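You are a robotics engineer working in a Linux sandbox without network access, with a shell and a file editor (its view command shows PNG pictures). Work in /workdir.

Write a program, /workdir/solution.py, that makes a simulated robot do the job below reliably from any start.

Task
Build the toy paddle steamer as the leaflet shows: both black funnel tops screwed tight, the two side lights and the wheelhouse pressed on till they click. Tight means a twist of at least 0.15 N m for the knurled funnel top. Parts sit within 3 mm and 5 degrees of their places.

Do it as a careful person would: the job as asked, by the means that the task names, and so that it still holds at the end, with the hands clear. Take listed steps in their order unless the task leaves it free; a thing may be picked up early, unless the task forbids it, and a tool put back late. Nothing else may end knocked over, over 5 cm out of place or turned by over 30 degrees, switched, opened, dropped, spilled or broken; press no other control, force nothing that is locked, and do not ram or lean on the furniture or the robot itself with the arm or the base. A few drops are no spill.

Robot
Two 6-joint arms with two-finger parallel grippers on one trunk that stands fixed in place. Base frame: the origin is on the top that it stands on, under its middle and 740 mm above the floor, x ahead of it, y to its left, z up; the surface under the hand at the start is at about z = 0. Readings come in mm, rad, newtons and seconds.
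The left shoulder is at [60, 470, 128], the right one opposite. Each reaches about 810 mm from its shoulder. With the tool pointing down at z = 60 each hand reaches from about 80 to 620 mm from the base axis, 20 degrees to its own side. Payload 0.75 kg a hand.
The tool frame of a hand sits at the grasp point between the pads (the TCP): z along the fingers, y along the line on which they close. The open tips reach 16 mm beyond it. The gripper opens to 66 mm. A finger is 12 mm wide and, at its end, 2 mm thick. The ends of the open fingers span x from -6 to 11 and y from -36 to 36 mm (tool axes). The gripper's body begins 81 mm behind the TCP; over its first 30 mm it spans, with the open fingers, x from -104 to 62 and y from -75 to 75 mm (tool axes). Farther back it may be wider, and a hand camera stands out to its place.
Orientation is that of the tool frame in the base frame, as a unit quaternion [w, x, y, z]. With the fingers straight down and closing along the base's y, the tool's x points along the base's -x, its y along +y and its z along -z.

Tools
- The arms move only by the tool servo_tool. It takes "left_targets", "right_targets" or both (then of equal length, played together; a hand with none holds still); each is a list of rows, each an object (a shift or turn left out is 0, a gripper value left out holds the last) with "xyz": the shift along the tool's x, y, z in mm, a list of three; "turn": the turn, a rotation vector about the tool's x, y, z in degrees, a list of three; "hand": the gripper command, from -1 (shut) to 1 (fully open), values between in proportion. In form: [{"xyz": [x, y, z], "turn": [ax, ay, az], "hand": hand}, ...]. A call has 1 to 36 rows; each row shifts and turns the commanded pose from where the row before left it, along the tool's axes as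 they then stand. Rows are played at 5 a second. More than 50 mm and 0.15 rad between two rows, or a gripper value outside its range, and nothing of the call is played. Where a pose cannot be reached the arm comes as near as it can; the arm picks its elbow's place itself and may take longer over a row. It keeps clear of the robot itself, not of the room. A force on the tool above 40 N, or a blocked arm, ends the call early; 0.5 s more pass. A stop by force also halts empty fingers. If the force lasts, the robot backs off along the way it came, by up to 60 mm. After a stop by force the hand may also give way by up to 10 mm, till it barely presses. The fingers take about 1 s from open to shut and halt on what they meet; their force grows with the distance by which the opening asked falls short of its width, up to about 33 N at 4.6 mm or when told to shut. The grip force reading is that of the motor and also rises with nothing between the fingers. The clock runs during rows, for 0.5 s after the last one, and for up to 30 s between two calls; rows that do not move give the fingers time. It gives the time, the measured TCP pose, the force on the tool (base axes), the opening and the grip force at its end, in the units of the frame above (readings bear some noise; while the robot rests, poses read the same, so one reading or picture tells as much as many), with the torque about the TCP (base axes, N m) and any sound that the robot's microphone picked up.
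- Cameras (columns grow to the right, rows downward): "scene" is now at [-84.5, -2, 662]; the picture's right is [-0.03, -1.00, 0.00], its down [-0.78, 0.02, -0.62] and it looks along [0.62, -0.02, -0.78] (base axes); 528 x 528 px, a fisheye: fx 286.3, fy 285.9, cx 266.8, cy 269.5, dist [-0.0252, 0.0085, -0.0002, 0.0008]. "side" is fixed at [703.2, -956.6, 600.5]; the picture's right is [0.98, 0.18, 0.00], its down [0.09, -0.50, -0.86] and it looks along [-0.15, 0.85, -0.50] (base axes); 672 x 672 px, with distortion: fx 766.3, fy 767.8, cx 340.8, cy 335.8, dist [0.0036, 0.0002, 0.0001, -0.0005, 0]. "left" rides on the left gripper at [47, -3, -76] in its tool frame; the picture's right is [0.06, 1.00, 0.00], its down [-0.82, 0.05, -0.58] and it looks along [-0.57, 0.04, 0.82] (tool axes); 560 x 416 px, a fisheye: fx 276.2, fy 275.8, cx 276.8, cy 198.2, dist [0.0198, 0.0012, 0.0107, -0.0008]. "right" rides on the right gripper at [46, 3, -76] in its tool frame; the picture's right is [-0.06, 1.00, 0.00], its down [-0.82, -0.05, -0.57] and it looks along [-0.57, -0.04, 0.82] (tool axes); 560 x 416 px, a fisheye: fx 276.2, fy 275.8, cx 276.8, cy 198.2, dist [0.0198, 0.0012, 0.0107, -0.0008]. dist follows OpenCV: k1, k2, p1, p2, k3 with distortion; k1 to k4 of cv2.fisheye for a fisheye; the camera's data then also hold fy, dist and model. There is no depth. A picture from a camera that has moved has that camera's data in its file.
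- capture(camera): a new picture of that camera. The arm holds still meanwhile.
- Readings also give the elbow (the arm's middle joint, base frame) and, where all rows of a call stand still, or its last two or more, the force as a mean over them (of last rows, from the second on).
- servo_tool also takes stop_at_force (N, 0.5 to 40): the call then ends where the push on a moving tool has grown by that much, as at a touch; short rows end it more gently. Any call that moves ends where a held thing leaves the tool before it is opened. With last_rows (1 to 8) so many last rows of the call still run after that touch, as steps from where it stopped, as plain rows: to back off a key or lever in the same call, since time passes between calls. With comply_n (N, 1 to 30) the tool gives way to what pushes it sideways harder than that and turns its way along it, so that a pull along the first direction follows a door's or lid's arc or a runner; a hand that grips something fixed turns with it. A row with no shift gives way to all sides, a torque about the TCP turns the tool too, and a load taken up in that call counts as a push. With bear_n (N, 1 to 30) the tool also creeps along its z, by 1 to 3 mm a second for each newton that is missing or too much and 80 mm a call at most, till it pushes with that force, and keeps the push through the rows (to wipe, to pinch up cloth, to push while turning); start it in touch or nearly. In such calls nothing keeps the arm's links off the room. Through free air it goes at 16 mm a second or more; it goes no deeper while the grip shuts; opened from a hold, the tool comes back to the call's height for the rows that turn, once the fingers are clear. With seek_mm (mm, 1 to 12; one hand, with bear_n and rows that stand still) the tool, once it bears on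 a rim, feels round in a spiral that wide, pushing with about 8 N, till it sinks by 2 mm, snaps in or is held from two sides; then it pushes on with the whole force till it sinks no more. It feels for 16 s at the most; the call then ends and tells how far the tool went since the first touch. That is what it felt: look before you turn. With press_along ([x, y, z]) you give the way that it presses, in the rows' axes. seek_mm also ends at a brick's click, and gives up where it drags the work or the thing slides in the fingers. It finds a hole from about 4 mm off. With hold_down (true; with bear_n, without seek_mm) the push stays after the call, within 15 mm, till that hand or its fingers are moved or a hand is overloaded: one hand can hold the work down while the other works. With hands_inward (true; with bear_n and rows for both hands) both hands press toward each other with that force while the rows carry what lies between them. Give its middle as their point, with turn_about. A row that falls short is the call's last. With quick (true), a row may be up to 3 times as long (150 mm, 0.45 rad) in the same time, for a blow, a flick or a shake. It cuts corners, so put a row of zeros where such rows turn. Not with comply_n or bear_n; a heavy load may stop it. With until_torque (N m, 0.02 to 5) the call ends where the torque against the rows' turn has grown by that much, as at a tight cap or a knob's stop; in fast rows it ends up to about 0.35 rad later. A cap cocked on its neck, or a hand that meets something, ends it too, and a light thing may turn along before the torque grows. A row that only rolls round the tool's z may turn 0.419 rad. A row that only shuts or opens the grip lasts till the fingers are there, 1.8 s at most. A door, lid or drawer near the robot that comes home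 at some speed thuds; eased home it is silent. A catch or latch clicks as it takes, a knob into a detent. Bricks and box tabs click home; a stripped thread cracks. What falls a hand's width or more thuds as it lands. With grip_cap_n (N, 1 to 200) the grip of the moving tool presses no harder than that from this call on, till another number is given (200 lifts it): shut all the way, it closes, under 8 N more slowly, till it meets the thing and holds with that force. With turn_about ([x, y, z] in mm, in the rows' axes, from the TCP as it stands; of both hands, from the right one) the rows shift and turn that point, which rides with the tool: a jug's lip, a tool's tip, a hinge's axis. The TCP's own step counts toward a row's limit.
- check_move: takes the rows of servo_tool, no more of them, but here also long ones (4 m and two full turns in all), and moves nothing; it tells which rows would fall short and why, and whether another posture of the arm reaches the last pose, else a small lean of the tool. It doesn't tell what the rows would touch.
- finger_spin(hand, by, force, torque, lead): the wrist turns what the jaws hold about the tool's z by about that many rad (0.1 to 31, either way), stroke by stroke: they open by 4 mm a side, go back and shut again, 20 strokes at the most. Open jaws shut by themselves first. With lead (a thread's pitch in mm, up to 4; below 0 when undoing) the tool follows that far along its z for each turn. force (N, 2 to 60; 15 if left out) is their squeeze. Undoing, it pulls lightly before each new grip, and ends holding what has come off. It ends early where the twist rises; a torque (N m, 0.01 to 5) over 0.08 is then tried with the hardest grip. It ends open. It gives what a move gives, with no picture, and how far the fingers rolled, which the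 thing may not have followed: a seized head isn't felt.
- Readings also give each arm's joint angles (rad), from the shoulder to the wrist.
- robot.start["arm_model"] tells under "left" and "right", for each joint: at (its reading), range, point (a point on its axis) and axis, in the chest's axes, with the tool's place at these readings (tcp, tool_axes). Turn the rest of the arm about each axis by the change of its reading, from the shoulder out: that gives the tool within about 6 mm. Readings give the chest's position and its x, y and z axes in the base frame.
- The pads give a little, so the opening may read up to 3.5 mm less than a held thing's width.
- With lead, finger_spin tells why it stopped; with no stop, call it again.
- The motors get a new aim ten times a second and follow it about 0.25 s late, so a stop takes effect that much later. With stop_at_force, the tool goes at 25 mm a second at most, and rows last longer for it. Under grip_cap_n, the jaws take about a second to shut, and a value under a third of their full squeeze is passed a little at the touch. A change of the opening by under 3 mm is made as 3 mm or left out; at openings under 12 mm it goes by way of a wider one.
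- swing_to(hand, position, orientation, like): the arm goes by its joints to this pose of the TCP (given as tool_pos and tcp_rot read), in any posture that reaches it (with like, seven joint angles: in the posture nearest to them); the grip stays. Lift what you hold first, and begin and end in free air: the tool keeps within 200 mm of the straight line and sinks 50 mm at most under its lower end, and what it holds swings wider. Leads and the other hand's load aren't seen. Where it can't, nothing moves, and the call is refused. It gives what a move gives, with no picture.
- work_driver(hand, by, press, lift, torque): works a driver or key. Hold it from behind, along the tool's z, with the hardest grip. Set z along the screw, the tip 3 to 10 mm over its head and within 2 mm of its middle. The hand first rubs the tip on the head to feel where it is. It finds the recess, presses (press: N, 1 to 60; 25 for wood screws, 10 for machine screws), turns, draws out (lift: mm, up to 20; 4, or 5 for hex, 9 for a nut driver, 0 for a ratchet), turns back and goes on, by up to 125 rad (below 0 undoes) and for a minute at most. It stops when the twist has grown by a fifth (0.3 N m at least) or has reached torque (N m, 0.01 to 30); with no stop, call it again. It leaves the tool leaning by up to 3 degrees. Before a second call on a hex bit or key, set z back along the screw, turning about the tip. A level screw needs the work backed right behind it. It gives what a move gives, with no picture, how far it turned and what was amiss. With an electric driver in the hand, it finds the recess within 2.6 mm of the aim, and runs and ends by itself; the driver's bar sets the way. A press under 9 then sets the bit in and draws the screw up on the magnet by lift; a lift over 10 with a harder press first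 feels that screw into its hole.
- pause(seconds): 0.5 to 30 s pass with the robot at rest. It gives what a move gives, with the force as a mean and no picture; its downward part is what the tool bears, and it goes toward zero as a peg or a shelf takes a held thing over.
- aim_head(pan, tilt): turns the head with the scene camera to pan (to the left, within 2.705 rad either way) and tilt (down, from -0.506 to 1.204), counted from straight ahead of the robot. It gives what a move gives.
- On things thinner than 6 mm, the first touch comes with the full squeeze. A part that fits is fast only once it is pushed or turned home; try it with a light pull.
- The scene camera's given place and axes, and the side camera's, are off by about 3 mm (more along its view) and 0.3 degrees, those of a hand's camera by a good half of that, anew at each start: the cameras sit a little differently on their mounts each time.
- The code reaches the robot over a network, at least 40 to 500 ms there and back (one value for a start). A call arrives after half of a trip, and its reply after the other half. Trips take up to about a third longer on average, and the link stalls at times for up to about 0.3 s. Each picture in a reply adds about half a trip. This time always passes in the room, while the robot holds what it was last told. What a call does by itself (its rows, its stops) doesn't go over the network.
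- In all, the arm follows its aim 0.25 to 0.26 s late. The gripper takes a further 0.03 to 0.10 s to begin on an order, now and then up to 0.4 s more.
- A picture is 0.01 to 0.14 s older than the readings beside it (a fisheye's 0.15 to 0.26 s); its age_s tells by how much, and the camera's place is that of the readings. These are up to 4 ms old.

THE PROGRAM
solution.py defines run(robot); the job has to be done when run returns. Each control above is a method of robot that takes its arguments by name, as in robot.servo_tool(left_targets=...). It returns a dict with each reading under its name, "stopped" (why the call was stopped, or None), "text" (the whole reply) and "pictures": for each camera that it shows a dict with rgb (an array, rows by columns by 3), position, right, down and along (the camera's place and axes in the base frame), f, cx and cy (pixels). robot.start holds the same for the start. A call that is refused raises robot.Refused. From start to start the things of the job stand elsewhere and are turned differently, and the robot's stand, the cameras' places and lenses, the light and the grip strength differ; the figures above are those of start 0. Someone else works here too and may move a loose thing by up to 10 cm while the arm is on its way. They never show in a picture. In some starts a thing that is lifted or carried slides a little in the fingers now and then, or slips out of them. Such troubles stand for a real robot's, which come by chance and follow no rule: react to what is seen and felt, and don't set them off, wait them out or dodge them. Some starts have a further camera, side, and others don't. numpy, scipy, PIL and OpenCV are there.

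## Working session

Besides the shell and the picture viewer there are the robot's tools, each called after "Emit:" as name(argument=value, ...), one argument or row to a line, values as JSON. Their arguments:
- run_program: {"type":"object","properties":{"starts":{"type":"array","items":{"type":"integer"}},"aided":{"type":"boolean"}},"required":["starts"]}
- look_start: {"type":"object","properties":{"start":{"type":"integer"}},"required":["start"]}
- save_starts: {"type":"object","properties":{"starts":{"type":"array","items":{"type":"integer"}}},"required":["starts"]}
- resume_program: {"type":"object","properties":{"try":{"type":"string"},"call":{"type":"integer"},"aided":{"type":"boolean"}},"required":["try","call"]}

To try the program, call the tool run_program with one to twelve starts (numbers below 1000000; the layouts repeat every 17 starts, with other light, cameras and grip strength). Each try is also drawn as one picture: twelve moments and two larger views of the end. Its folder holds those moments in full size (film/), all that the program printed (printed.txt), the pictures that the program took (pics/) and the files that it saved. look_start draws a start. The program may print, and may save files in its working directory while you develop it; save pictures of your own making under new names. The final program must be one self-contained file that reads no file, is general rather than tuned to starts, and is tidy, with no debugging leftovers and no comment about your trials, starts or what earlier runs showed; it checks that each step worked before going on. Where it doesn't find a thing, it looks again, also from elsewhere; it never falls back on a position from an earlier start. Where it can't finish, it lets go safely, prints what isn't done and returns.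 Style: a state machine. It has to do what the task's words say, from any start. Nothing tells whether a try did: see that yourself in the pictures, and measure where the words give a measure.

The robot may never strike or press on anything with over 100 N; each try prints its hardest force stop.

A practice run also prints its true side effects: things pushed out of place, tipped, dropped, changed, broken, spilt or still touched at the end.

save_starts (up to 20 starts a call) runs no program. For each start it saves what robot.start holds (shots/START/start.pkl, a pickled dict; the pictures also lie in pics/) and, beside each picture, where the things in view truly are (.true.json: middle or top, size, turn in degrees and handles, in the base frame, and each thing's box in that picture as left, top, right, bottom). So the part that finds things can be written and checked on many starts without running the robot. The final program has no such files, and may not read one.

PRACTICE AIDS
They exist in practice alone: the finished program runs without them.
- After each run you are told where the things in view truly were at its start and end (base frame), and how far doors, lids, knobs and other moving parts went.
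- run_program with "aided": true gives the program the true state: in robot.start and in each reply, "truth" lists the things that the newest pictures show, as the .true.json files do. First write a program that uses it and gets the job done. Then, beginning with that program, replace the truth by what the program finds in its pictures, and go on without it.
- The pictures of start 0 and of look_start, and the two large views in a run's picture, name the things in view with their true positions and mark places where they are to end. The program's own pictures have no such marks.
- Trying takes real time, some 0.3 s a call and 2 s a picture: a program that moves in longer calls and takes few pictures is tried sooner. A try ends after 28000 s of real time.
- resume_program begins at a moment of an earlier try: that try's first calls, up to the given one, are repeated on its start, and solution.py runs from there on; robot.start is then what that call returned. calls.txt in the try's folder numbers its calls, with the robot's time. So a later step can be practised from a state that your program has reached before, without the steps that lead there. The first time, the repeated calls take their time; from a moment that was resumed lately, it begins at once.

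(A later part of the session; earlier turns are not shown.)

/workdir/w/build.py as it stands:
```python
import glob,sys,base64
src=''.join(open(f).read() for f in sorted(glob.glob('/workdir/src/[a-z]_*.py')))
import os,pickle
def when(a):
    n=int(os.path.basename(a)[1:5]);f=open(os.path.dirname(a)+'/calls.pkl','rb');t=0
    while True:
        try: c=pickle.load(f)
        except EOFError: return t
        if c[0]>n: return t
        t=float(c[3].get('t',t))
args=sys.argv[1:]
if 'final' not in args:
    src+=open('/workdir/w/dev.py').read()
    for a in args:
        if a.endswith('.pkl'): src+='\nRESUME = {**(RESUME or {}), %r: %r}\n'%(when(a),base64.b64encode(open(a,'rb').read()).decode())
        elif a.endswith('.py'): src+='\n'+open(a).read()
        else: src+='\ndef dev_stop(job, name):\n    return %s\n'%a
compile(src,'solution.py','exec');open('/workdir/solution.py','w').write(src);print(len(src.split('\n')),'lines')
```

```bash
cd /workdir; cat src/e_parts.py src/f_belief.py src/i_world.py
```

```text
# ---------------------------------------------------------------------------
# The toy's parts (x toward the bow, z up), how they rest and how to hold them
# ---------------------------------------------------------------------------

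DOWN = turn(1, np.pi)
SPINS = turn(2, rad(np.arange(0, 360, 15)))
HALF_TURNS = turn(2, np.array([0, np.pi]))
NO_TURN = np.eye(4)[None]
PAD_MIDDLE = 3.0


class Kind:
    """A sort of thing: its shape, the patches of paint that give it away, and its grips.

    A patch is {paint: (x, z, area)}. A pinch is (x, z, width, dislike); depth is how far
    along the fingers it lies. A thing without spins is round, and with a length it can also
    be held end to end. Rough is how far the shape may be from the real one.
    """

    def __init__(self, shape, patches, pinches=(), depth=13, spins=None, rests=(), rough=0.15, length=0,
                 across=PAD_MIDDLE, hover=45.0):
        self.shape, self.patches, self.rough, self.hover = shape, patches, rough, hover
        self.large = bool(shape.radius > 65)
        self.round = spins is None and bool(pinches)
        self.same = SPINS if self.round else NO_TURN
        self.rests = [raised(T, -apply(T, shape.points)[:, 2].min()) for T in rests or [np.eye(4)]]
        self.probes = shape.points[np.unique(shape.points // 9, axis=0, return_index=True)[1]]
        if pinches:
            spins = NO_TURN if spins is None else spins
            tilts = rad(np.arange(-140, 141, 10) if self.round else np.arange(-60, 61, 10))
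            pinch, spin, tilt = grid(np.arange(len(pinches)), np.arange(len(spins)), tilts)
            x, z, self.widths, self.dislikes = np.array(pinches, float)[pinch].T
            self.grips = pose(np.c_[x, 0 * x, z]) @ spins[spin] @ turn(1, -tilt) @ DOWN
            if length:
                ends = pose((0, 0, length / 2)) @ turn(0, np.array([1, -1]) * np.pi / 2) @ DOWN
                self.grips = np.concatenate([self.grips, ends])
                self.widths, self.dislikes = np.r_[self.widths, length, length], np.r_[self.dislikes, 1, 1]
            self.grips = self.grips @ pose((-across, 0, -depth))

    def landings(self, rest):
        """Tilts from a resting pose at which a thing may be let go, with their costs; it rights itself."""
        if not self.round or rest[2, 2] < 0.5:
            return [(UPRIGHT, 0.5 * self.round)]
        radius = self.shape.high[0]
        angle = min(0.35, 0.55 * np.arctan2(radius, self.shape.centre[2]))
        return [(UPRIGHT, 0)] + [(raised(turn(1, side * angle), radius * np.sin(angle)), 0.8) for side in (-1, 1)]


UPRIGHT, LYING, INVERTED = np.eye(4), turn(1, np.pi / 2), turn(1, np.pi)
ROD_X, ROD_TOP, TRAY_FLOOR = 28, 134.5, 4
ROD_HOLES = [(-ROD_X, 0, 4.9, HOLE), (ROD_X, 0, 4.9, HOLE)]
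BOILER_HOLE = (0, 0, 14.7, HOLE)


def hull_shape():
    plan = np.array(mirrored([(-88, 50), (75, 50), (95, 48), (117, 42.7), (140, 33.1), (156, 23.3),
                              (165, 16.3), (174.8, 0)]))
    inset = np.c_[np.where(plan[:, 0] > 150, 1, -1 * (plan[:, 0] < 0)), np.sign(plan[:, 1])]
    solids = [prism(plan, 20.4, 33, BLUE, BOILER_HOLE, (57, 40, 9.3, RED), (57, -40, 9.3, GREEN)),
              prism(plan - inset, 0, 30, RED)]
    for side in (-1, 1):
        fork = (side * 28.4, side * 41.3)
        solids += [box((-144, -88), fork, (6.5, 24.5), RED), box((-144, -134.5), fork, (24.5, 37), RED),
                   box((-123, -88), fork, (24.5, 32.5), RED), rod(3.1, 33, 42, STEEL, 57, side * 40),
                   Lathe([(0, 33, STEEL), (4.55, 33, STEEL), (4.55, 123, STEEL), (4, 124, STEEL),
                          (4, ROD_TOP - 1, STEEL), (3, ROD_TOP, STEEL), (0, ROD_TOP, STEEL)], side * ROD_X, 0, 3)]
    return Shape(*solids)


def deck_shape():
    plan = mirrored([(-82.2, 29.2), (110, 29.2), (124, 27.9), (135, 23.8), (147, 16.6), (154, 9.8), (158.8, 0)])
    socket = Lathe([(0, 8, TAN), (7.6, 8, TAN), (7.6, 27.4, TAN), (4.3, 27.4, TAN), (0, 27.4, HOLE)], 139.3)
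    return Shape(prism(plan, 0, 8, TAN, BOILER_HOLE, *ROD_HOLES), socket,
                 rod(3, 8, 15.7, TAN, -69), rod(3, 8, 15.7, TAN, 108))


def tray_shape(x, y, *fittings):
    walls = [box((12 - x, x - 12), (side * y, side * (y - 3)), (1, 13.1), TEAL, spacing=7) for side in (-1, 1)]
    walls += [box((side * x, side * (x - 3)), (12 - y, y - 12), (1, 13.1), TEAL, spacing=7) for side in (-1, 1)]
    corner = np.array([x, y]) - [(0, 12), (3, 12), (3.5, 3.5), (12, 3), (12, 0)]
    walls += [prism(corner * sides, 1, 13.1, TEAL, spacing=7) for sides in mirrored([(-1, 1), (1, 1)])]
    return Shape(prism(rounded(-x, x, y, 12), 0, TRAY_FLOOR, TEAL, spacing=7), *walls, *fittings)


def lathe(*profile, spacing=2.0):
    return Shape(Lathe(profile, spacing=spacing))


def flat_pinches(places, middle, z, width):
    return [(x, z, width, ((x - middle) / 45) ** 2) for x in places]


def light_kind(paint):
    shape = lathe((0, 0, HOLE), (7.9, 0, HOLE), (7.9, 15, paint), (5.8, 21.7, paint), (0, 22.8, paint), spacing=1.5)
    return Kind(shape, {paint: (0, 11, 300)}, [(0, 10, 16, 0)], rests=[UPRIGHT, LYING], length=22.8)


def figure_kind(paint, cap):
    shape = lathe((0, 0, paint), (9.25, 0, paint), (9.25, 14.4, paint), (7.2, 24, paint), (8, 26.5, SKIN),
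                  (8, 32, SKIN), (8.4, 32.1, WHITE), (cap, 37.5, WHITE), (0, 37.5, WHITE))
    return Kind(shape, {paint: (0, 11, 280)}, [(0, 13, 18.5, 0), (0, 33, 16.5, 1.5)], rests=[UPRIGHT, LYING])


def mast_shape():
    pole = Lathe([(0, 0, PALE), (4, 0, PALE), (4, 46, PALE), (9, 46, BLUE), (9, 57.8, BLUE),
                  (4, 57.8, BLUE), (4, 99, PALE), (3, 100, PALE), (0, 100, PALE)])
    flag = [(x, y, z) for x, z in ((-3, 77), (-3, 96), (-25, 85.5), (-25, 86.5)) for y in (-0.7, 0.7)]
    return Shape(pole, Block(flag, RED, spacing=1.2))


HULL = Kind(hull_shape(), {BLUE: (30, 32, 20000)},
            [(x, z, 9.1, z / 80 + 3 * (x < 0)) for x in (-ROD_X, ROD_X) for z in (52, 97, 132.5)], 8, SPINS)
BOILER = Kind(lathe((0, 0, GREY), (13.8, 0, GREY), (13.8, 35.5, GREY), (10.8, 41, GREY), (6.1, 41, GREY),
                    (0, 41, ORANGE)),
              {ORANGE: (0, 41, 115), GREY: (0, 21, 950)}, [(0, 31, 28, 0)], rests=[UPRIGHT, LYING])
WHEEL = Kind(Shape(rod(23.2, -24.7, 24.7, YELLOW, spacing=3), rod(4.1, 24.7, 41, WHITE), rod(4.1, -41, -24.7, WHITE)),
             {YELLOW: (0, 0, 2200)}, [(0, 0, 46, 0)], depth=3, rests=[LYING], rough=0.3)
WHEEL.same = np.concatenate([SPINS, INVERTED @ SPINS])
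DECK = Kind(deck_shape(), {TAN: (35, 7, 11000)}, flat_pinches(range(-60, 106, 15), 35, 3.5, 58.4), 15, HALF_TURNS)
CABIN = Kind(Shape(prism(rounded(-46.2, 88.1, 23.2, 6), 0, 34, WHITE, BOILER_HOLE, *ROD_HOLES)),
             {WHITE: (23, 25, 6500)}, flat_pinches(range(-30, 76, 15), 25, 22, 46.4), 13, HALF_TURNS)
ROOF = Kind(Shape(prism(rounded(-52, 94.1, 28, 7.7), 0, 7.2, BLUE, *ROD_HOLES), rod(3.8, 7.2, 17.3, BLUE, 72)),
            {BLUE: (21, 6, 7500)}, flat_pinches(range(-30, 76, 15), 21, 3.0, 56), 15, HALF_TURNS)
FUNNEL = Kind(lathe((0, 0, HOLE), (5, 0, HOLE), (11.8, 0, YELLOW), (11.8, 39, YELLOW), (10.8, 40, YELLOW),
                    (5, 40, YELLOW), (0, 40, HOLE)),
              {YELLOW: (0, 20, 800)}, [(0, 24, 23.6, 0)], rests=[UPRIGHT, LYING])
TOP = Kind(lathe(*[(r, z, GLOSSY_BLACK) for r, z in ((0, 0), (14.25, 0), (14.25, 14.5), (13.2, 15.5), (0, 15.5))]),
           {BLACK: (0, 8, 720), GLOSSY_BLACK: (0, 8, 720)}, [(0, 8, 28.5, 0)], depth=11, rests=[UPRIGHT, LYING],
           across=0, hover=30)
HOUSE = Kind(lathe((0, 0, PALE), (16.4, 0, PALE), (16.4, 11.7, PALE), (16.4, 21.6, BLACK), (16.4, 24.2, PALE),
                   (17.4, 24.2, RED), (17.4, 25.4, RED), (8.3, 29, RED), (0, 29.8, RED)),
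             {RED: (0, 27, 780)}, [(0, 12, 32.8, 0)], rests=[UPRIGHT, LYING])
RING = Kind(lathe(*[(12.7 + 4.5 * np.sin(a), 4.5 - 4.5 * np.cos(a), ORANGE) for a in np.linspace(0, 2 * np.pi, 17)]),
            {ORANGE: (0, 4.5, 650)}, [(0, 3.5, 34, 0)], depth=15)
MAST = Kind(mast_shape(), {BLUE: (0, 52, 250)}, [(0, 51, 18, 0), (0, 70, 8, 1.5)], spins=SPINS)
SMALL_TRAY = Kind(tray_shape(130.3, 100.2, rod(9, 4, 24, TEAL, -92, 60)), {TEAL: (0, 5, 42000)}, rough=3)
BIG_TRAY = Kind(tray_shape(145, 133.2), {TEAL: (0, 5, 50000)}, rough=3)
EASEL = Kind(Shape(box((0, 188), (-210, 210), (0, 2), PALE, spacing=8),
                   Block([(x + t, y, z) for x, z in ((188, 0), (44, 260)) for t in (0, 3) for y in (-210, 210)],
                         PALE, spacing=8)), {}, rough=3)
BIN = Kind(Shape(Block([(x, y, 0) for x, y in rounded(-119, 119, 77, 20)]
                       + [(x, y, 60) for x, y in rounded(-135, 135, 106, 25)], BLUE, spacing=8),
                 box((-115, 115), (-85, 85), (55, 72), UNSEEN, spacing=30)), {BLUE: (0, 35, 35000)}, rough=5)
TRAYS, PLATES = (SMALL_TRAY, BIG_TRAY), (DECK, ROOF)
FURNITURE = TRAYS + (EASEL, BIN)

THINGS = {
    "hull": HULL, "big tray": BIG_TRAY, "small tray": SMALL_TRAY, "easel": EASEL, "first bin": BIN, "second bin": BIN,
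    "boiler": BOILER, "paddle wheel": WHEEL, "deck": DECK, "cabin": CABIN, "roof": ROOF,
    "green light": light_kind(GREEN), "red light": light_kind(RED), "aft funnel": FUNNEL, "fore funnel": FUNNEL,
    "aft top": TOP, "fore top": TOP, "wheelhouse": HOUSE, "sailor": figure_kind(GREEN, 6.6),
    "captain": figure_kind(BLUE, 8.3), "life ring": RING, "mast": MAST,
}


class Step:
    """One step of the leaflet: a part's seat on another, and how far it slides down to get there.

    Drop is how much of that way it may go on its own where the fingers cannot follow.
    """

    def __init__(self, part, base, place, slide, fastening=None, drop=0, axes=UPRIGHT):
        self.part, self.base, self.seat = part, base, pose(place) @ axes
        self.slide, self.fastening, self.drop = slide, fastening, drop
        self.care = 6 if fastening else 1


PRESSED, SCREWED = "pressed", "screwed"
HULL_STEPS = [
    Step("boiler", "hull", (0, 0, 20.4), 12.6, drop=8),
    Step("paddle wheel", "hull", (-128.2, 0, 29), 30, axes=turn(0, np.pi / 2)),
    Step("green light", "hull", (57, -40, 33), 9, PRESSED),
    Step("red light", "hull", (57, 40, 33), 9, PRESSED),
    Step("deck", "hull", (0, 0, 33.6), ROD_TOP - 33.6, drop=8),
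    Step("cabin", "hull", (0, 0, 41.7), ROD_TOP - 41.7),
    Step("roof", "hull", (0, 0, 76.2), ROD_TOP - 76.2, drop=4),
]
TOPSIDE_STEPS = [
    Step("aft funnel", "hull", (-ROD_X, 0, 83.5), ROD_TOP - 83.5),
    Step("fore funnel", "hull", (ROD_X, 0, 83.5), ROD_TOP - 83.5),
    Step("aft top", "hull", (-ROD_X, 0, 123.5), ROD_TOP - 123.5, SCREWED),
    Step("fore top", "hull", (ROD_X, 0, 123.5), ROD_TOP - 123.5, SCREWED),
    Step("wheelhouse", "roof", (72, 0, 7.2), 10.1, PRESSED),
    Step("sailor", "deck", (-69, 0, 8), 7.7),
    Step("captain", "deck", (108, 0, 8), 7.7),
    Step("life ring", "deck", (139.3, 0, 8), 19.4, drop=12),
    Step("mast", "deck", (139.3, 0, 8), 19.4),
]
STEPS = HULL_STEPS + TOPSIDE_STEPS


# ---------------------------------------------------------------------------
# Belief: one Kalman filter over the arms' errors, the cameras and all things
# ---------------------------------------------------------------------------

class Belief:
    """The joint uncertainty of all frames; each frame keeps its own best guess."""

    def __init__(self):
        self.frames = []
        self.cov = np.zeros((0, 0))

    def enrol(self, frame):
        self.frames.append(frame)
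        self.cov = np.pad(self.cov, (0, 6))
        return slice(len(self.cov) - 6, len(self.cov))

    def relative(self, thing, camera):
        """How the errors move a thing, about its own origin, in a camera's axes."""
        about = twist_map(thing.pose()[:3, 3], camera.pose()[:3, :3])
        return np.linalg.solve(about, thing.slope() - camera.slope())

    def learn(self, slope, noise, weight, pull):
        """Takes in a measurement of slope @ errors, given as information matrix and vector.

        A large correction leaves a little doubt behind, as the slopes hold only nearby.
        """
        shared = self.cov @ slope.T
        gain = shared @ np.linalg.inv(np.eye(len(slope)) + weight @ (slope @ shared + noise))
        self.cov -= gain @ weight @ shared.T
        self.cov = (self.cov + self.cov.T) / 2
        change = gain @ pull
        self.cov += np.diag((0.06 * change) ** 2)
        for frame in self.frames:
            frame.nudge(change[frame.span])


class Frame:
    """An uncertain pose, relative to a parent frame or to the robot's base."""

    lenience = 0.0

    def __init__(self, belief, parent=None, local=np.eye(4), sigma=0.0):
        self.belief, self.span = belief, belief.enrol(self)
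        self.put(parent, local, sigma)

    def put(self, parent, local, sigma, axes=np.eye(3)):
        self.parent, self.local = parent, local
        self.belief.cov[self.span] = self.belief.cov[:, self.span] = 0
        self.loosen(sigma, axes)

    def loosen(self, sigma, axes=np.eye(3)):
        root = twist_map(np.zeros(3), axes) * sigma
        self.belief.cov[self.span, self.span] += root @ root.T

    def pose(self):
        return self.local if self.parent is None else self.parent.pose() @ self.local

    def rides_on(self, other):
        return self.parent is not None and (self.parent is other or self.parent.rides_on(other))

    def slope(self):
        """How the errors move this frame, as a twist about the base origin."""
        above = np.eye(4) if self.parent is None else self.parent.pose()
        slope = np.zeros((6, len(self.belief.cov))) if self.parent is None else self.parent.slope()
        slope[:, self.span] = self.own_slope(above)
        return slope

    def own_slope(self, above):
        return twist_map(apply(above, self.local[:3, 3]), above[:3, :3])

    def nudge(self, change):
        self.local = nudged(self.local, change)


class Thing(Frame):
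    def __init__(self, belief, name, kind):
        super().__init__(belief)
        self.name, self.kind = name, kind
        self.found, self.handled, self.trust = False, False, 0.0

    def placed(self):
        return self.kind.shape, self.pose()

    def jolt(self):
        """How far a knock may shift it: on its floor, on the boat, or between the fingers."""
        if self.parent is None:
            return resting_sigmas(self.kind, self.local, 4) / (1, 1, 1, 1, 1, 3)
        return sigmas(2, 0.05) if isinstance(self.parent, Thing) else sigmas((3, 0.2, 3), (0.03, 0.2, 0.03))


def sigmas(shift, angle):
    return np.r_[np.broadcast_to(shift, 3), np.broadcast_to(angle, 3)].astype(float)


def resting_sigmas(kind, T, shift):
    """How far a thing at rest may be from a guess; plates may lie across ribs and rims, and dropped things lean."""
    if min(abs(between(T[:3, 2], UP) - between(rest[:3, 2], UP)) for rest in kind.rests) > 0.15:
        return sigmas(shift, 0.1)
    yaw = 0.001 if kind.round and abs(T[2, 2]) > 0.7 else 0.12 if kind.large else 0.3
    if kind in PLATES:
        return sigmas((shift, shift, 5), (0.06, 0.06, yaw))
    if kind.round:
        return sigmas((shift, shift, 0.6), (0.02, 0.02, yaw))
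    return sigmas((shift, shift, 0.3), (0.003, 0.003, yaw))


# ---------------------------------------------------------------------------
# The world as the robot knows it
# ---------------------------------------------------------------------------

class World:
    def __init__(self, start):
        self.belief = Belief()
        self.arms = [Arm(self.belief, name, start) for name in ("left", "right")]
        self.head = Frame(self.belief, sigma=sigmas(3.5, 0.006))
        self.things = {name: Thing(self.belief, name, kind) for name, kind in THINGS.items()}
        self.hull, self.easel = self.things["hull"], self.things["easel"]
        self.gains = {}

    def other(self, arm):
        return self.arms[self.arms[0] is arm]

    def known(self, *left_out):
        return [thing for thing in self.things.values()
                if thing.found and thing not in left_out and (self.hull.found or not thing.rides_on(self.hull))]

    def family(self, thing):
        """A thing and all that rides on it."""
        return [thing] + [other for other in self.things.values() if other.found and other.rides_on(thing)]

    def body(self, thing):
        return [(member.kind.shape, inverse(thing.pose()) @ member.pose()) for member in self.family(thing)]

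    def placed(self, *left_out):
        return [thing.placed() for thing in self.known(*left_out)]

    def seat(self, step):
        """Where a step's part belongs, even if the part that carries it is not on the boat yet."""
        base = self.things[step.base]
        if base is self.hull or base.rides_on(self.hull):
            return base.pose() @ step.seat
        return self.seat(next(earlier for earlier in STEPS if earlier.part == step.base)) @ step.seat

    def seated(self, step):
        """Whether a step's part is where it belongs."""
        thing, seat = self.things[step.part], self.seat(step)
        twist = difference(thing.pose(), seat)
        axis = min(between(thing.pose()[:3, 2], (seat @ same)[:3, 2]) for same in thing.kind.same)
        return norm(twist[:3]) < 2.5 and (axis if thing.kind.round else norm(twist[3:])) < 0.07

    def likely_place(self, thing):
        """Where a thing was last, or else the middle of the tray for things of its size."""
        if thing.pose()[:3, 3].any():
            return np.r_[apply(thing.pose(), thing.kind.shape.centre)[:2], 15]
        tray = self.things["big tray" if thing.kind.large or thing.kind in (BOILER, WHEEL) else "small tray"]
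        return np.r_[tray.pose()[:2, 3], 15] if tray.found and thing is not self.hull else np.array([500.0, 0, 15])

    def arm_shapes(self):
        return [pair for arm in self.arms for pair in arm.placed()]

    def floor(self, place):
        """The height of the table, tray or boat on which something at this place would lie."""
        trays = [thing.placed() for thing in self.known() if thing.kind in TRAYS]
        boat = [thing.placed() for thing in self.known() if thing in self.family(self.hull)]
        rays = unit(np.array([(x, y, -1000.0) for x in (-7, 0, 7) for y in (-7, 0, 7)]))
        tray, boat = (1000 - np.minimum(Hits(below, np.r_[place[:2], 1000], rays).depth, 1000)
                      for below in (trays, boat))
        return np.median(np.maximum(np.minimum(tray, TRAY_FLOOR), boat))

    def doubt_trays(self):
        """Allows for a shove that the trays may have had."""
        for thing in self.known():
            if thing.kind in TRAYS:
                thing.loosen(sigmas((4, 4, 0), (0, 0, 0.02)))

    def tray_wall_under(self, thing):
        """The tray whose wall a round thing stands astride of, if any."""
        T = thing.pose()
        for tray in self.known() if thing.kind.round and T[2, 2] > 0.9 and T[2, 3] < 9 else ():
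            beyond = np.abs(apply(inverse(tray.pose()), T[:3, 3])) - tray.kind.shape.high
            if tray.kind in TRAYS and -6.5 < beyond[:2].max() < 3.5:
                return tray
        return None

    def view(self, name, data):
        """Takes in a picture from the head's camera or a hand's."""
        picture = Picture(data)
        arm = next((arm for arm in self.arms if arm.name == name), None)
        if arm:
            arm.note_pose(picture.read_pose @ inverse(arm.mount))
            camera = arm.camera
        else:
            camera = self.head
            camera.put(None, picture.read_pose, sigmas(3.5, 0.006))
        gain, weight = self.gains.get(name, (np.ones(3), 0))
        placed = [thing.placed() for thing in self.known() if thing.kind not in TRAYS] + self.arm_shapes()
        new_gain, new_weight = picture.cast(camera.pose(), gain, placed)
        self.gains[name] = gain + (new_gain - gain) * new_weight / (weight + new_weight), min(weight + new_weight, 8)
        picture.balance(self.gains[name][0])
        view = View(self, camera, picture)
        if arm and not arm.calibrated and arm.width > FULL_OPENING - 0.5:
            view.calibrate(arm)
        return view
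```

```bash
cd /workdir; cat src/l_drive.py src/h_tumble.py; cat w/dev.py
```

```text
# ---------------------------------------------------------------------------
# Moving an arm whose joints sag and stick
# ---------------------------------------------------------------------------

MOST_ROWS = 36
LIGHT_GRIP, FULL_GRIP = 16, 200
SNUG_TWIST, TIGHT_TWIST = 0.09, 0.22
RUB_STROKE, LANDING_FORCE = 3.5, 13


class Setback(Exception):
    """Something did not go as planned; the job takes stock and tries again."""


class NoPath(Setback):
    pass


def play(q):
    """How far each joint may stay behind its aim before it moves; more where it bears more."""
    reach = np.linalg.norm(chain(q)[6][..., :2, 3], axis=-1)
    return (np.multiply.outer(np.maximum(reach - 300, 0), [0, 0.0275, 0.013, 0, 0, 0])
            + [5.7, 6, 4.5, 1.5, 1.5, 2.5]) / 1000


def sag(q):
    """How far the aim has to lead the joints for the arm's own weight."""
    return play(q) * [0, -1, -1, 0, 0, 0] + [0, -0.007, -0.0045, 0, 0.001, 0]


def rows_through(aims):
    """Rows for servo_tool that lead through joint angles, split where they would be too long."""
    poses = chain(aims)[6]
    rows = []
    for k, move in enumerate(inverse(poses[:-1]) @ poses[1:]):
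        count = 1 + int(max(norm(move[:3, 3]) / 47, norm(rotvec(move[:3, :3])) / 0.14))
        part = chain(np.linspace(aims[k], aims[k + 1], count + 1))[6]
        rows += [{"xyz": T[:3, 3].tolist(), "turn": np.degrees(rotvec(T[:3, :3])).tolist()}
                 for T in inverse(part[:-1]) @ part[1:]]
    return rows


class Drive:
    """Commands one arm. A joint follows its aim with a bias, and with some play on each change of direction."""

    def __init__(self, robot, world, arm):
        self.robot, self.world, self.arm = robot, world, arm
        self.aim, self.bias, self.edge = arm.q, np.zeros(6), np.zeros(6)
        self.heard, self.drags = "", []

    def call(self, control, **arguments):
        try:
            reply = getattr(self.robot, control)(**arguments)
        except self.robot.Refused as refusal:
            raise Setback(str(refusal))
        for arm in self.world.arms:
            arm.note(reply)
        self.heard += str(reply.get("heard", ""))
        return reply

    def clicked(self):
        return "snap" in self.heard or "click" in self.heard

    def servo(self, rows, **options):
        """Plays rows; the aim is lost where they are stopped or fall short."""
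        for first in range(0, len(rows), MOST_ROWS):
            reply = self.call("servo_tool", **{self.arm.name + "_targets": rows[first:first + MOST_ROWS]}, **options)
            if reply["stopped"] or "out of reach" in reply["text"]:
                self.fix_aim()
                if reply["stopped"] or len(rows) > 4:
                    raise Setback(reply["stopped"] or "out of reach")
        return reply

    def command(self, aims, opening=None, **options):
        rows = rows_through(np.vstack([self.aim, aims]))
        if opening is not None:
            rows[0]["hand"] = 2 * float(opening) / FULL_OPENING - 1
        self.aim = aims[-1]
        self.servo(rows, **options)

    def fingers(self, opening, force=FULL_GRIP):
        self.servo([{"hand": 2 * float(opening) / FULL_OPENING - 1}], grip_cap_n=force)

    def roll(self, angle):
        """Rolls the hand about its own axis, and tells by how much the twist exceeds that of free turning."""
        count = 1 + int(abs(angle) / 0.35)
        self.aim = self.aim + np.r_[np.zeros(5), angle]
        self.edge[5] = np.sign(angle)
        reply = self.servo([{"turn": [0, 0, float(np.degrees(angle / count))]}] * count)
        twist = -np.dot(reply[self.arm.name + "_torque"], self.arm.tool.pose()[:3, 2])
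        excess = twist - np.median(self.drags or twist)
        if angle > 0 and excess < SNUG_TWIST:
            self.drags.append(twist)
        return excess

    def lead(self, q):
        return q + sag(q) + self.bias + self.edge * play(q)

    def learn_bias(self, gain):
        error = self.aim - self.lead(self.arm.q)
        if np.abs(error).max() > 0.07:
            self.fix_aim()
        else:
            self.bias = np.clip(self.bias + gain * error, -0.045, 0.045)

    def fix_aim(self):
        """Sets the arm's aim outright, to stay where it is; rows only ever shift the aim."""
        self.aim, self.edge = self.arm.q, np.zeros(6)
        aim = self.lead(self.arm.q)
        T = self.arm.shoulder @ chain(aim)[6]
        x, y, z, w = Rotation.from_matrix(T[:3, :3]).as_quat().tolist()
        with suppress(Setback):
            self.call("swing_to", hand=self.arm.name, position=T[:3, 3].tolist(), orientation=[w, x, y, z],
                      like=self.arm.readings)
            self.aim = aim

    def travel(self, path, opening=None):
        """Goes through free air along postures, one for each row."""
        moves = np.diff(np.vstack([self.arm.q, path]), axis=0)
        edges = np.clip(moves / 0.02, -0.7, 0.7)
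        self.edge = edges[-1]
        self.command(path + sag(path) + self.bias + edges * play(path), opening)
        self.learn_bias(0.3)

    def slide(self, T, pace=8.0, opening=None, free=True, **options):
        """Moves the tool in a straight line to a pose, by so many mm a row, as far as the arm reaches."""
        arm = self.arm
        start = arm.tool.pose()
        twist = difference(T, start)
        shares = np.linspace(0, 1, 2 + int(max(norm(twist[:3]), 100 * norm(twist[3:])) / pace))[1:]
        path = arm.angles(nudged(start, np.outer(shares, twist)))
        able = (arm.leeway(path) > min(arm.leeway(arm.q), 0) - 0.05) & (np.abs(path - arm.q).max(1) < 1.5)
        path = path[np.logical_and.accumulate(able)] if able[0] else arm.q[None]
        change = path[-1] - arm.q
        self.edge = np.where(np.abs(change) > 0.2 * play(arm.q), np.sign(change), self.edge)
        self.command(self.lead(path), opening, **options)
        if free and arm.force[2] > LANDING_FORCE and arm.tool.pose()[2, 3] > T[2, 3] + 5:
            self.fix_aim()
            raise Setback("the hand has landed on something")
        if free:
            self.learn_bias(0.5)

    def miss(self, T, point):
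        """How far a point that rides with the tool is from its place at a pose; sideways counts most."""
        now = self.arm.tool.pose()
        off = apply(T, point) - apply(now, point)
        return max(norm(off[:2]), abs(off[2]) / 3, 35 * norm(difference(T, now)[3:]))

    def settle(self, T, tolerance, point=TIP, tries=6):
        """Corrects the tool's pose till it is within a tolerance; the wrist alone makes the finest moves."""
        arm = self.arm
        for attempt in range(tries):
            if self.miss(T, point) < tolerance * (1 + 0.12 * attempt):
                break
            now = arm.tool.pose()
            off = apply(T, point) - apply(now, point)
            wrist = self.jacobian(apply(now, point))[:, 3:5]
            turns = np.linalg.solve(wrist[:2].T @ wrist[:2] + 400 * np.eye(2), wrist[:2].T @ off[:2])
            twist = wrist @ turns
            rest = max(norm(off[:2] - twist[:2]), abs(off[2] - twist[2]) / 3,
                       35 * norm(difference(T, now)[3:] - twist[3:]))
            if rest < 0.85 * tolerance:
                self.command((self.aim + np.r_[0, 0, 0, turns, 0])[None])
            else:
                self.slide(T)

    def jacobian(self, point):
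        """How each joint moves a point that rides with the tool."""
        arm = self.arm
        frames = [pose(-point) @ arm.base.local @ T for T in chain(arm.q + arm.joints.offset)]
        return joint_twists(frames)

    def give(self):
        """By how many mm the tool yields to one newton from below."""
        return (self.jacobian(self.arm.tool.pose()[:3, 3])[2] ** 2 / STIFFNESS).sum()

    def push(self, point, force, rows=2):
        """Leans straight down on a point of whatever the hand touches, by aiming each joint past its place."""
        q = self.arm.q
        strain = -force * self.jacobian(point)[2] / STIFFNESS
        self.edge = np.where(np.abs(strain) > 0.2 * play(q), np.sign(strain), 0)
        self.command(np.linspace(self.aim, self.lead(q) + strain, rows + 1)[1:])

    def rub(self, point, aside):
        """Rubs a point to and fro with the wrist, while the soft forearm draws it so many mm aside."""
        levers = np.linalg.norm(self.jacobian(point)[:3, 3:5], axis=0)
        turns = np.c_[np.full(12, aside), RUB_STROKE * np.sin(np.arange(1, 13) * np.pi / 2 - np.pi / 4)] / levers
        self.command(self.aim + np.pad(turns, ((0, 1), (3, 1))))


# ---------------------------------------------------------------------------
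# Rummaging: finding a dropped part that leans or lies anyhow, from several views
# ---------------------------------------------------------------------------

FLIPS = np.array([np.eye(4), turn(0, np.pi), turn(1, np.pi), turn(2, np.pi)])


def skin(shape, random):
    """Points just under a shape's surface, counted from its centre, the side from which each shows, and its paint."""
    aloft, rows = 2000 * UP, []
    for side in unit(random.standard_normal((200, 3))):
        rays = unit(random.uniform(shape.low, shape.high, (8, 3)) - shape.centre - 1000 * side)
        hits = Hits([(shape, pose(aloft - shape.centre))], aloft + 1000 * side, rays)
        for k in np.flatnonzero((hits.body == 0) & (hits.paint > UNSEEN))[:1]:
            rows.append(np.r_[1000 * side + (hits.depth[k] + 1) * rays[k], side, hits.paint[k]])
    rows = np.array(rows)
    return rows[:, :3], rows[:, 3:6], rows[:, 6].astype(int)


class Clue:
    """What speaks for each paint in a view: much where something else should show, less where it is expected anyway."""

    def __init__(self, view, thing):
        picture = self.picture = view.picture
        self.camera = view.camera.pose()
        pixels = np.stack(np.meshgrid(np.arange(0, picture.width, 2), np.arange(0, picture.height, 2)), -1)
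        hits = Hits(view.around(thing), self.camera[:3, 3], picture.rays(pixels.reshape(-1, 2)) @ self.camera[:3, :3].T)
        self.depth, paint = hits.depth.reshape(pixels.shape[:2]), hits.paint.reshape(pixels.shape[:2])
        expected = np.where(paint > UNSEEN, picture.matches(paint, pixels), 0.8)
        lit = np.clip(picture.rgb[::2, ::2].max(2) / 0.12 - 0.6, thing.kind is TOP, 1)
        self.worth = ((picture.match[:, ::2, ::2] * (2 - expected) - 1)
                      * lit * picture.inside(pixels) * (paint != UNSEEN))

    def places(self, paints, random):
        """Points at which a thing with these paints may be."""
        odd = (self.worth[paints].max(0) > 0.5) & (self.depth < 500)
        cells = np.argwhere(cv2.erode(np.uint8(odd), np.ones((2, 2), np.uint8)))
        v, u = random.choice(cells, 2000 * (len(cells) > 0)).T
        rays = self.picture.rays(2 * np.c_[u, v]) @ self.camera[:3, :3].T
        return self.camera[:3, 3] + rays * (self.depth[v, u] - random.uniform(5, 100, len(u)))[:, None]

    def weigh(self, poses, points, sides, paints):
        """How much speaks for a skin's being at each of these poses."""
        poses = inverse(self.camera) @ poses
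        seen_at = apply(poses, points)
        facing = np.clip(-2 * (unit(seen_at) * (sides @ np.swapaxes(poses[:, :3, :3], 1, 2))).sum(2), 0.1, 1)
        cells = np.clip(np.rint(self.picture.project(seen_at) / 2), 0, np.array(self.depth.shape[::-1]) - 1)
        u, v = np.moveaxis(cells.astype(int), -1, 0)
        shown = np.linalg.norm(seen_at, axis=-1) < self.depth[v, u] + 3
        return (facing * shown * self.worth[paints, v, u]).sum(1) / facing.sum(1)


def rummage(view, thing, clues):
    """Narrows a cloud of poses down to the one that the clues speak for, and adopts it if it also fits the last view.

    A dropped thing is outside all others, but touches one.
    """
    random, shape = np.random.default_rng(0), thing.kind.shape
    points, sides, paints = skin(shape, random)
    places = np.vstack([clue.places(list(thing.kind.patches), random) for clue in clues])
    if not len(places):
        return
    poses = pose(places, Rotation.random(len(places), random).as_matrix())
    for reach in 0.8 ** np.arange(12):
        worth = np.mean([clue.weigh(poses, points, sides, paints) for clue in clues], 0)
        kept = np.argsort(-worth)[:300]
        room = np.minimum(gaps(view.world.placed(), apply(poses[kept], points), 0), apply(poses[kept], points)[..., 2])
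        worth = worth[kept] + np.minimum(room, 0).mean(1) / 2 - np.maximum(room.min(1) - 5, 0) / 50
        best = poses[kept[np.argsort(-worth)[:40]]]
        steps = random.standard_normal((30, 6)) * reach * sigmas(2 + 0.12 * shape.radius, 0.4)
        poses = np.concatenate([best] + [nudged(T, random.permuted(steps, axis=0)) for T in best])
    fits = [view.try_pose(thing, T, 3) for T in best[0] @ FLIPS @ pose(-shape.centre)]
    fit = max(fits, key=lambda fit: fit.score * (thing.kind.round or fit.pose()[2, 2] > -0.3))
    if worth.max() > 0.4 and fit.good and fit.score > 0.5 and view.fits_in(thing, fit.pose()):
        view.adopt(thing, fit.pose())
        thing.trust = fit.score


# ======================= development layer =======================
import base64, io, os, pickle, sys, time, traceback, zlib
np.set_printoptions(precision=1, suppress=True, linewidth=220)
DEV = dict(calls=0, t=0.0, log=[], pics=0, states=0, F=dict(left=0, right=0))
def dlog(*a):
    with open("dev.txt", "a") as f:
        print("[%d %.0f]" % (DEV["calls"], DEV["t"]), *a, file=f)
def shared_objects():
    out = {}
    for name, kind in THINGS.items():
        out["k" + name] = kind
    for n, step in enumerate(STEPS):
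        out["s%d" % n] = step
    return out
class DevPickler(pickle.Pickler):
    def __init__(self, f):
        super().__init__(f); self.ids = {id(v): k for k, v in shared_objects().items()}
    def persistent_id(self, o):
        if isinstance(o, Spy): return "robot"
        return self.ids.get(id(o))
    def reducer_override(self, o):
        if isinstance(o, type) and globals().get(o.__name__) is o and o.__module__ == Job.__module__:
            return (eval, ("__import__('builtins').DEVNS[%r]" % o.__name__,))
        return NotImplemented
class DevUnpickler(pickle.Unpickler):
    def __init__(self, f, robot):
        super().__init__(f); self.robot = robot
    def persistent_load(self, k):
        return self.robot if k == "robot" else shared_objects()[k]
import builtins
builtins.DEVNS = globals()
def dump_job(job, state):
    f = io.BytesIO(); DevPickler(f).dump((job, state, DEV["calls"], DEV["pics"])); return f.getvalue()
def load_job(data, robot):
    return DevUnpickler(io.BytesIO(data), robot).load()
class Spy:
    def __init__(self, robot):
        self.robot, self.start, self.Refused = robot, robot.start, robot.Refused
    def __getattr__(self, name):
        def call(**k):
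            r = getattr(self.robot, name)(**k)
            DEV["calls"] += 1; DEV["t"] = r.get("t", DEV["t"])
            if "left_ft_force" in r: DEV["F"] = {h: np.array(r[h + "_ft_force"]) for h in ("left", "right")}
            light = {a: b for a, b in r.items() if a != "pictures"}
            if name == "capture":
                light["pictures"] = {c: {a: b for a, b in p.items() if a != "rgb"} for c, p in r["pictures"].items()}
            with open("calls.pkl", "ab") as f: pickle.dump((DEV["calls"], name, k, light), f)
            odd = [l for l in r["text"].split("\n") if any(w in l.lower() for w in ("sound", "reach", "click", "thud", "heard", "short"))]
            if r.get("stopped") or odd or name == "finger_spin": dlog("   !!", name, r.get("stopped"), odd if name != "finger_spin" else r["text"][:260].replace("\n", "|"))
            return r
        return call
def draw(view, k=2):
    im = cv2.resize((np.clip(view.picture.rgb, 0, 1)[:, :, ::-1] * 255).astype(np.uint8), None, fx=k, fy=k, interpolation=cv2.INTER_CUBIC)
    for th, f in view.fits.items():
        if not f.count: continue
        for p, dd, ww in zip(f.outline.pixels, f.misfit, f.outline.measure(2)[1]):
            cv2.circle(im, tuple(int(round(v * k + (k - 1) / 2)) for v in p), 1, (0, 0, 255) if ww == 0 else (0, 255, 0) if abs(dd) < .8 else (255, 0, 255), -1)
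        p = f.outline.pixels.mean(0) * k
        cv2.putText(im, f'{th.name[:9]} {f.score:.2f}', (int(p[0]) + 8, int(p[1])), 0, .45, (0, 255, 255) if f.good else (0, 0, 255), 1, cv2.LINE_AA)
    return im
def brief(view):
    return " ".join(f'{th.name.replace(" ", "")[:7]}:{f.score:.2f}{"" if f.good else "!"}' for th, f in view.fits.items() if f.count)
def wrap_method(cls, name, after, before=None):
    old = getattr(cls, name)
    def new(self, *a, **k):
        pre = before(self, *a, **k) if before else None
        out = old(self, *a, **k)
        after(self, out, pre, *a, **k)
        return out
    new.__name__ = name
    setattr(cls, name, new)
def after_look(job, view, pre, arm):
    DEV["pics"] += 1
    cv2.imwrite("v%03d.jpg" % DEV["pics"], draw(view), [cv2.IMWRITE_JPEG_QUALITY, 88])
    now = {t.name for t in job.world.known()}
    dlog("  look v%03d" % DEV["pics"], arm.name, brief(view), *(["+%s" % sorted(now - pre)] if now - pre else []), *(["-%s" % sorted(pre - now)] if pre - now else []))
def before_look(job, arm):
    open("w%03d.pkl" % (DEV["pics"] + 1), "wb").write(zlib.compress(dump_job(job, "look"), 1))
    return {t.name for t in job.world.known()}
wrap_method(Job, "look", after_look, before_look)
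def off(drive, T):
    return apply(drive.arm.tool.pose(), TIP) - apply(T, TIP)
wrap_method(Drive, "slide", lambda d, o, p, T, *a, **k: dlog("    slide", d.arm.name[0], "by", -p, "off", off(d, T), "ang %.0f" % (1000 * norm(difference(T, d.arm.tool.pose())[3:])), "F", DEV["F"][d.arm.name], *([] if k.get("free", True) else ["touch"])), lambda d, T, *a, **k: off(d, T))
wrap_method(Drive, "travel", lambda d, o, p, path, *a, **k: dlog("    travel", d.arm.name[0], len(path), "at", d.arm.tool.pose()[:3, 3].round(), "q", (d.arm.q * 100).round().astype(int), "off", off(d, d.arm.frames(path[-1])[2]), "bias", (d.bias * 1000).round().astype(int)))
wrap_method(Drive, "push", lambda d, o, p, pt, f, *a, **k: dlog("    push", f, "moved", d.arm.tool.pose()[:3, 3] - p, "F", DEV["F"][d.arm.name]), lambda d, *a, **k: d.arm.tool.pose()[:3, 3])
wrap_method(Drive, "fix_aim", lambda d, o, p: dlog("    fix_aim"))
wrap_method(Planner, "peek", lambda s, T, p, arm, over: dlog("  peek", difference(T, over) * (1, 1, 1, 57, 57, 57)))
wrap_method(Drive, "roll", lambda d, o, p, a: dlog("    roll %.2f -> %.2f q6 %.2f w %.1f" % (a, o, d.arm.q[5], d.arm.width), "base %.2f" % np.median(d.drags or 0), DEV["F"][d.arm.name], d.arm.tool.pose()[:3, 3]))
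wrap_method(Drive, "fingers", lambda d, o, p, w, *a: dlog("    fingers", round(float(w), 1), "->", d.arm.width))
def say_carry(c):
    if c is None: return "None"
    T = c.thing.pose() @ c.grip
    return f"{c.thing.name} {c.arm.name} cost {c.cost:.1f} lean {np.degrees(np.arccos(-T[2, 2])):.0f} griptilt {np.degrees(np.arccos(np.clip(-c.grip[2, 2], -1, 1))):.0f} w {c.width} at {T[:3, 3].round()} stops {len(c.stops)}"
wrap_method(Planner, "carry", lambda s, c, p, step: dlog("  plan", say_carry(c), "%.1fs" % (time.process_time() - p)), lambda *a: time.process_time())
def stations(course):
    return None if course is None else (len(course), [np.r_[T[:2, 3], np.degrees(heading(T[:3, 0]))].round() for T in course[[0, -1]]])
def ends(c): return None if c is None else (len(c), [(v * (1, 1, 57.3)).round() for v in c[[0, -1]]])
wrap_method(Harbour, "course", lambda s, c, p, steps, arm, h: c[0] < s.costs(s.now[None], steps)[0] and dlog("  course", arm.name, h, ends(c[1]), "cost %.1f now %.1f" % (c[0], s.costs(s.now[None], steps)[0]), "%.1fs" % (time.process_time() - p)), lambda *a: time.process_time())
wrap_method(Harbour, "towing", lambda s, c, p, *a: dlog("  towing", say_carry(c[0]), ends(c[1])))
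wrap_method(View, "reconsider", lambda s, c, p, th: c and dlog("  FLIPPED", th.name))
def seat_errors(job):
    out = []
    for step in STEPS:
        th = job.world.things[step.part]
        if th.rides_on(job.world.hull):
            seat = job.world.seat(step)
            out.append((step.part, job.world.hull.pose()[:3, :3].T @ (th.pose()[:3, 3] - seat[:3, 3]), round(float(np.degrees(between(th.pose()[:3, 2], seat[:3, 2]))), 1)))
    return out
def dev_run(job, state):
    began = time.time()
    while state:
        name = state.__name__
        DEV["states"] += 1
        open("s%04d_%s.pkl" % (DEV["calls"], name), "wb").write(zlib.compress(dump_job(job, name), 1))
        dlog(name.upper(), job.todo[0].part if job.todo else "", "try %.1f" % job.tries, "h %.1f" % job.height() if job.todo else "", station(job.world.hull.pose()) * (1, 1, 57.3))
        if dev_stop(job, name): break
        try:
            state = state()
        except Setback as e:
            dlog("SETBACK", e); print("setback", DEV["calls"], name, job.todo[0].part if job.todo else "", str(e)[:70])
            state = job.recover
        pass
    dlog("END", seat_errors(job))
    print("t %.0f calls %d pics %d real %.0f left %d" % (DEV["t"], DEV["calls"], DEV["pics"], time.time() - began, len(job.todo)))
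def dev_stop(job, name):
    return False
RESUME = None
def run(robot):
    spy = Spy(robot)
    try:
        if RESUME:
            job, name, DEV["calls"], DEV["pics"] = load_job(zlib.decompress(base64.b64decode(RESUME[min(RESUME, key=lambda t: abs(t - robot.start["t"]))])), spy)
            job.setbacks = 0; job.stalled = getattr(job, "stalled", False); job.planner.shunned = getattr(job.planner, "shunned", [])
            for d in job.drives.values(): d.drags = getattr(d, "drags", [])
            for arm in job.world.arms:
                if arm.name + "_width" in robot.start: arm.note(robot.start)
        else:
            job, name = Job(spy), "survey"
        dev_run(job, getattr(job, name))
    except Exception:
        dlog(traceback.format_exc()); print(traceback.format_exc()[-600:])
wrap_method(Drive, "settle", lambda d, o, p, T, tol, point=TIP, *a, **k: dlog("    settled", tol, "in", DEV["calls"] - p, "off", apply(d.arm.tool.pose(), point) - apply(T, point), "ang %.0f" % (1000 * norm(difference(T, d.arm.tool.pose())[3:]))), lambda *a, **k: DEV["calls"])
wrap_method(Job, "lower", lambda j, o, p, rim, end: dlog("  lower from %.1f to %.1f" % (rim, end), o, "h %.1f" % j.height(), "xy", (j.part.pose() - j.world.seat(j.step))[:2, 3]))
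wrap_method(View, "hunt", lambda v, o, p, th: dlog("  hunt", th.name, v.saw(th), station(th.pose())))
def say_seat(w, out, pre, step):
    th, seat = w.things[step.part], w.seat(step)
    dlog("  seated", out, w.hull.pose()[:3, :3].T @ (th.pose()[:3, 3] - seat[:3, 3]), round(float(np.degrees(between(th.pose()[:3, 2], seat[:3, 2]))), 1))
wrap_method(World, "seated", say_seat)
wrap_method(Drive, "rub", lambda d, o, p, pt, a: dlog("    rub", a, "moved", apply(d.arm.tool.pose(), p) - pt, "F", DEV["F"][d.arm.name]), lambda d, pt, a: apply(inverse(d.arm.tool.pose()), pt))
wrap_method(Job, "coax", lambda j, o, p: dlog("  coax from %.1f" % p, o, "h %.1f" % j.height(), "xy", (j.part.pose() - j.world.seat(j.step))[:2, 3]), lambda j: j.height())
wrap_method(Job, "check_hold", lambda j, o, p, d: dlog("  hold h %.1f -> %.1f" % (p[0], j.height()), "moved", difference(j.part.local, p[1]) * (1, 1, 1, 57, 57, 57)), lambda j, d: (j.height(), j.part.local))
_rummage = rummage
def rummage(view, thing, clues):
    t = time.process_time(); _rummage(view, thing, clues); T = thing.pose()
    dlog("  rummage", thing.name, thing.found, apply(T, thing.kind.shape.centre).round(), T[:3, 2], "%.2f %.1fs" % (thing.trust, time.process_time() - t))
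Job.hold = None

wrap_method(Job, "bring", lambda j, o, p, *a, **k: dlog("  brought to", o[0][:3, 3].round(), o[0][:3, 2].round(1), "tilt %.0f" % np.degrees(norm(rotvec(o[1][:3, :3])))))
wrap_method(Job, "land", lambda j, o, p, b: dlog("  landed at berth", b, "of", len(j.course), "hold moved", difference(j.world.hull.local, p) * (1, 1, 1, 57, 57, 57), "off", difference(j.world.hull.pose(), j.course[b]) * (1, 1, 1, 57, 57, 57)), lambda j, b: j.world.hull.local)
```

```bash
cd /workdir; mkdir -p old/src_046; cp src/*.py old/src_046/; cd w; python build.py final; cp ../solution.py ../old/final_046.py; ls -t | head -70 | tr '\n' ' '; echo; ls ../runs | grep -E "start(5|22|39|56|73|90|107)$" | tr '\n' ' '; ls ../runs/046_start341 | grep -E "^s04[0-9]+" | tr '\n' ' '
```

```text
2826 lines
tilt.py slips.py t.png h3a.txt h3b.txt head5.py light.py head.py e900.py head4.py head3.py head2.py h3.png h2.png h1.png h0.png dev.py e3.py t64.py fk_032_start81.txt fk_039_start84.txt fake.py fk_039_start69.txt fk_039_start76.txt fk.sh e2.py e1.py t63.py t2.png t62.py lights2.pkl t61.py lights.pkl t60.py t59.py t58.py t57.py t56.py t55.py t54.npy t54.py x9.py x8.py x7.py t53.py o67.txt rum.py t52.py x_thumb3.py x_thumb.py x_thumb2.py e65.py t51.py e64.py t50.py e63.py reg_B_1.pkl reg_B_0.pkl e62.py reg_A_1.pkl reg_A_0.pkl o1.txt o2.txt t49.py e61.py t48.py t47.py t46.py e60.py t45.py 
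011_start5 021_start22 022_start22 023_start22 024_start22 026_start39 035_start5 036_start5 037_start5 038_start5 041_start107 s0402_release.pkl s0405_verify.pkl s0407_choose.pkl s0407_inspect.pkl s0407_tick_off.pkl s0410_take.pkl s0419_insert.pkl s0421_recover.pkl s0424_choose.pkl s0430_inspect.pkl s0434_choose.pkl s0438_inspect.pkl s0441_take.pkl s0454_insert.pkl 
```

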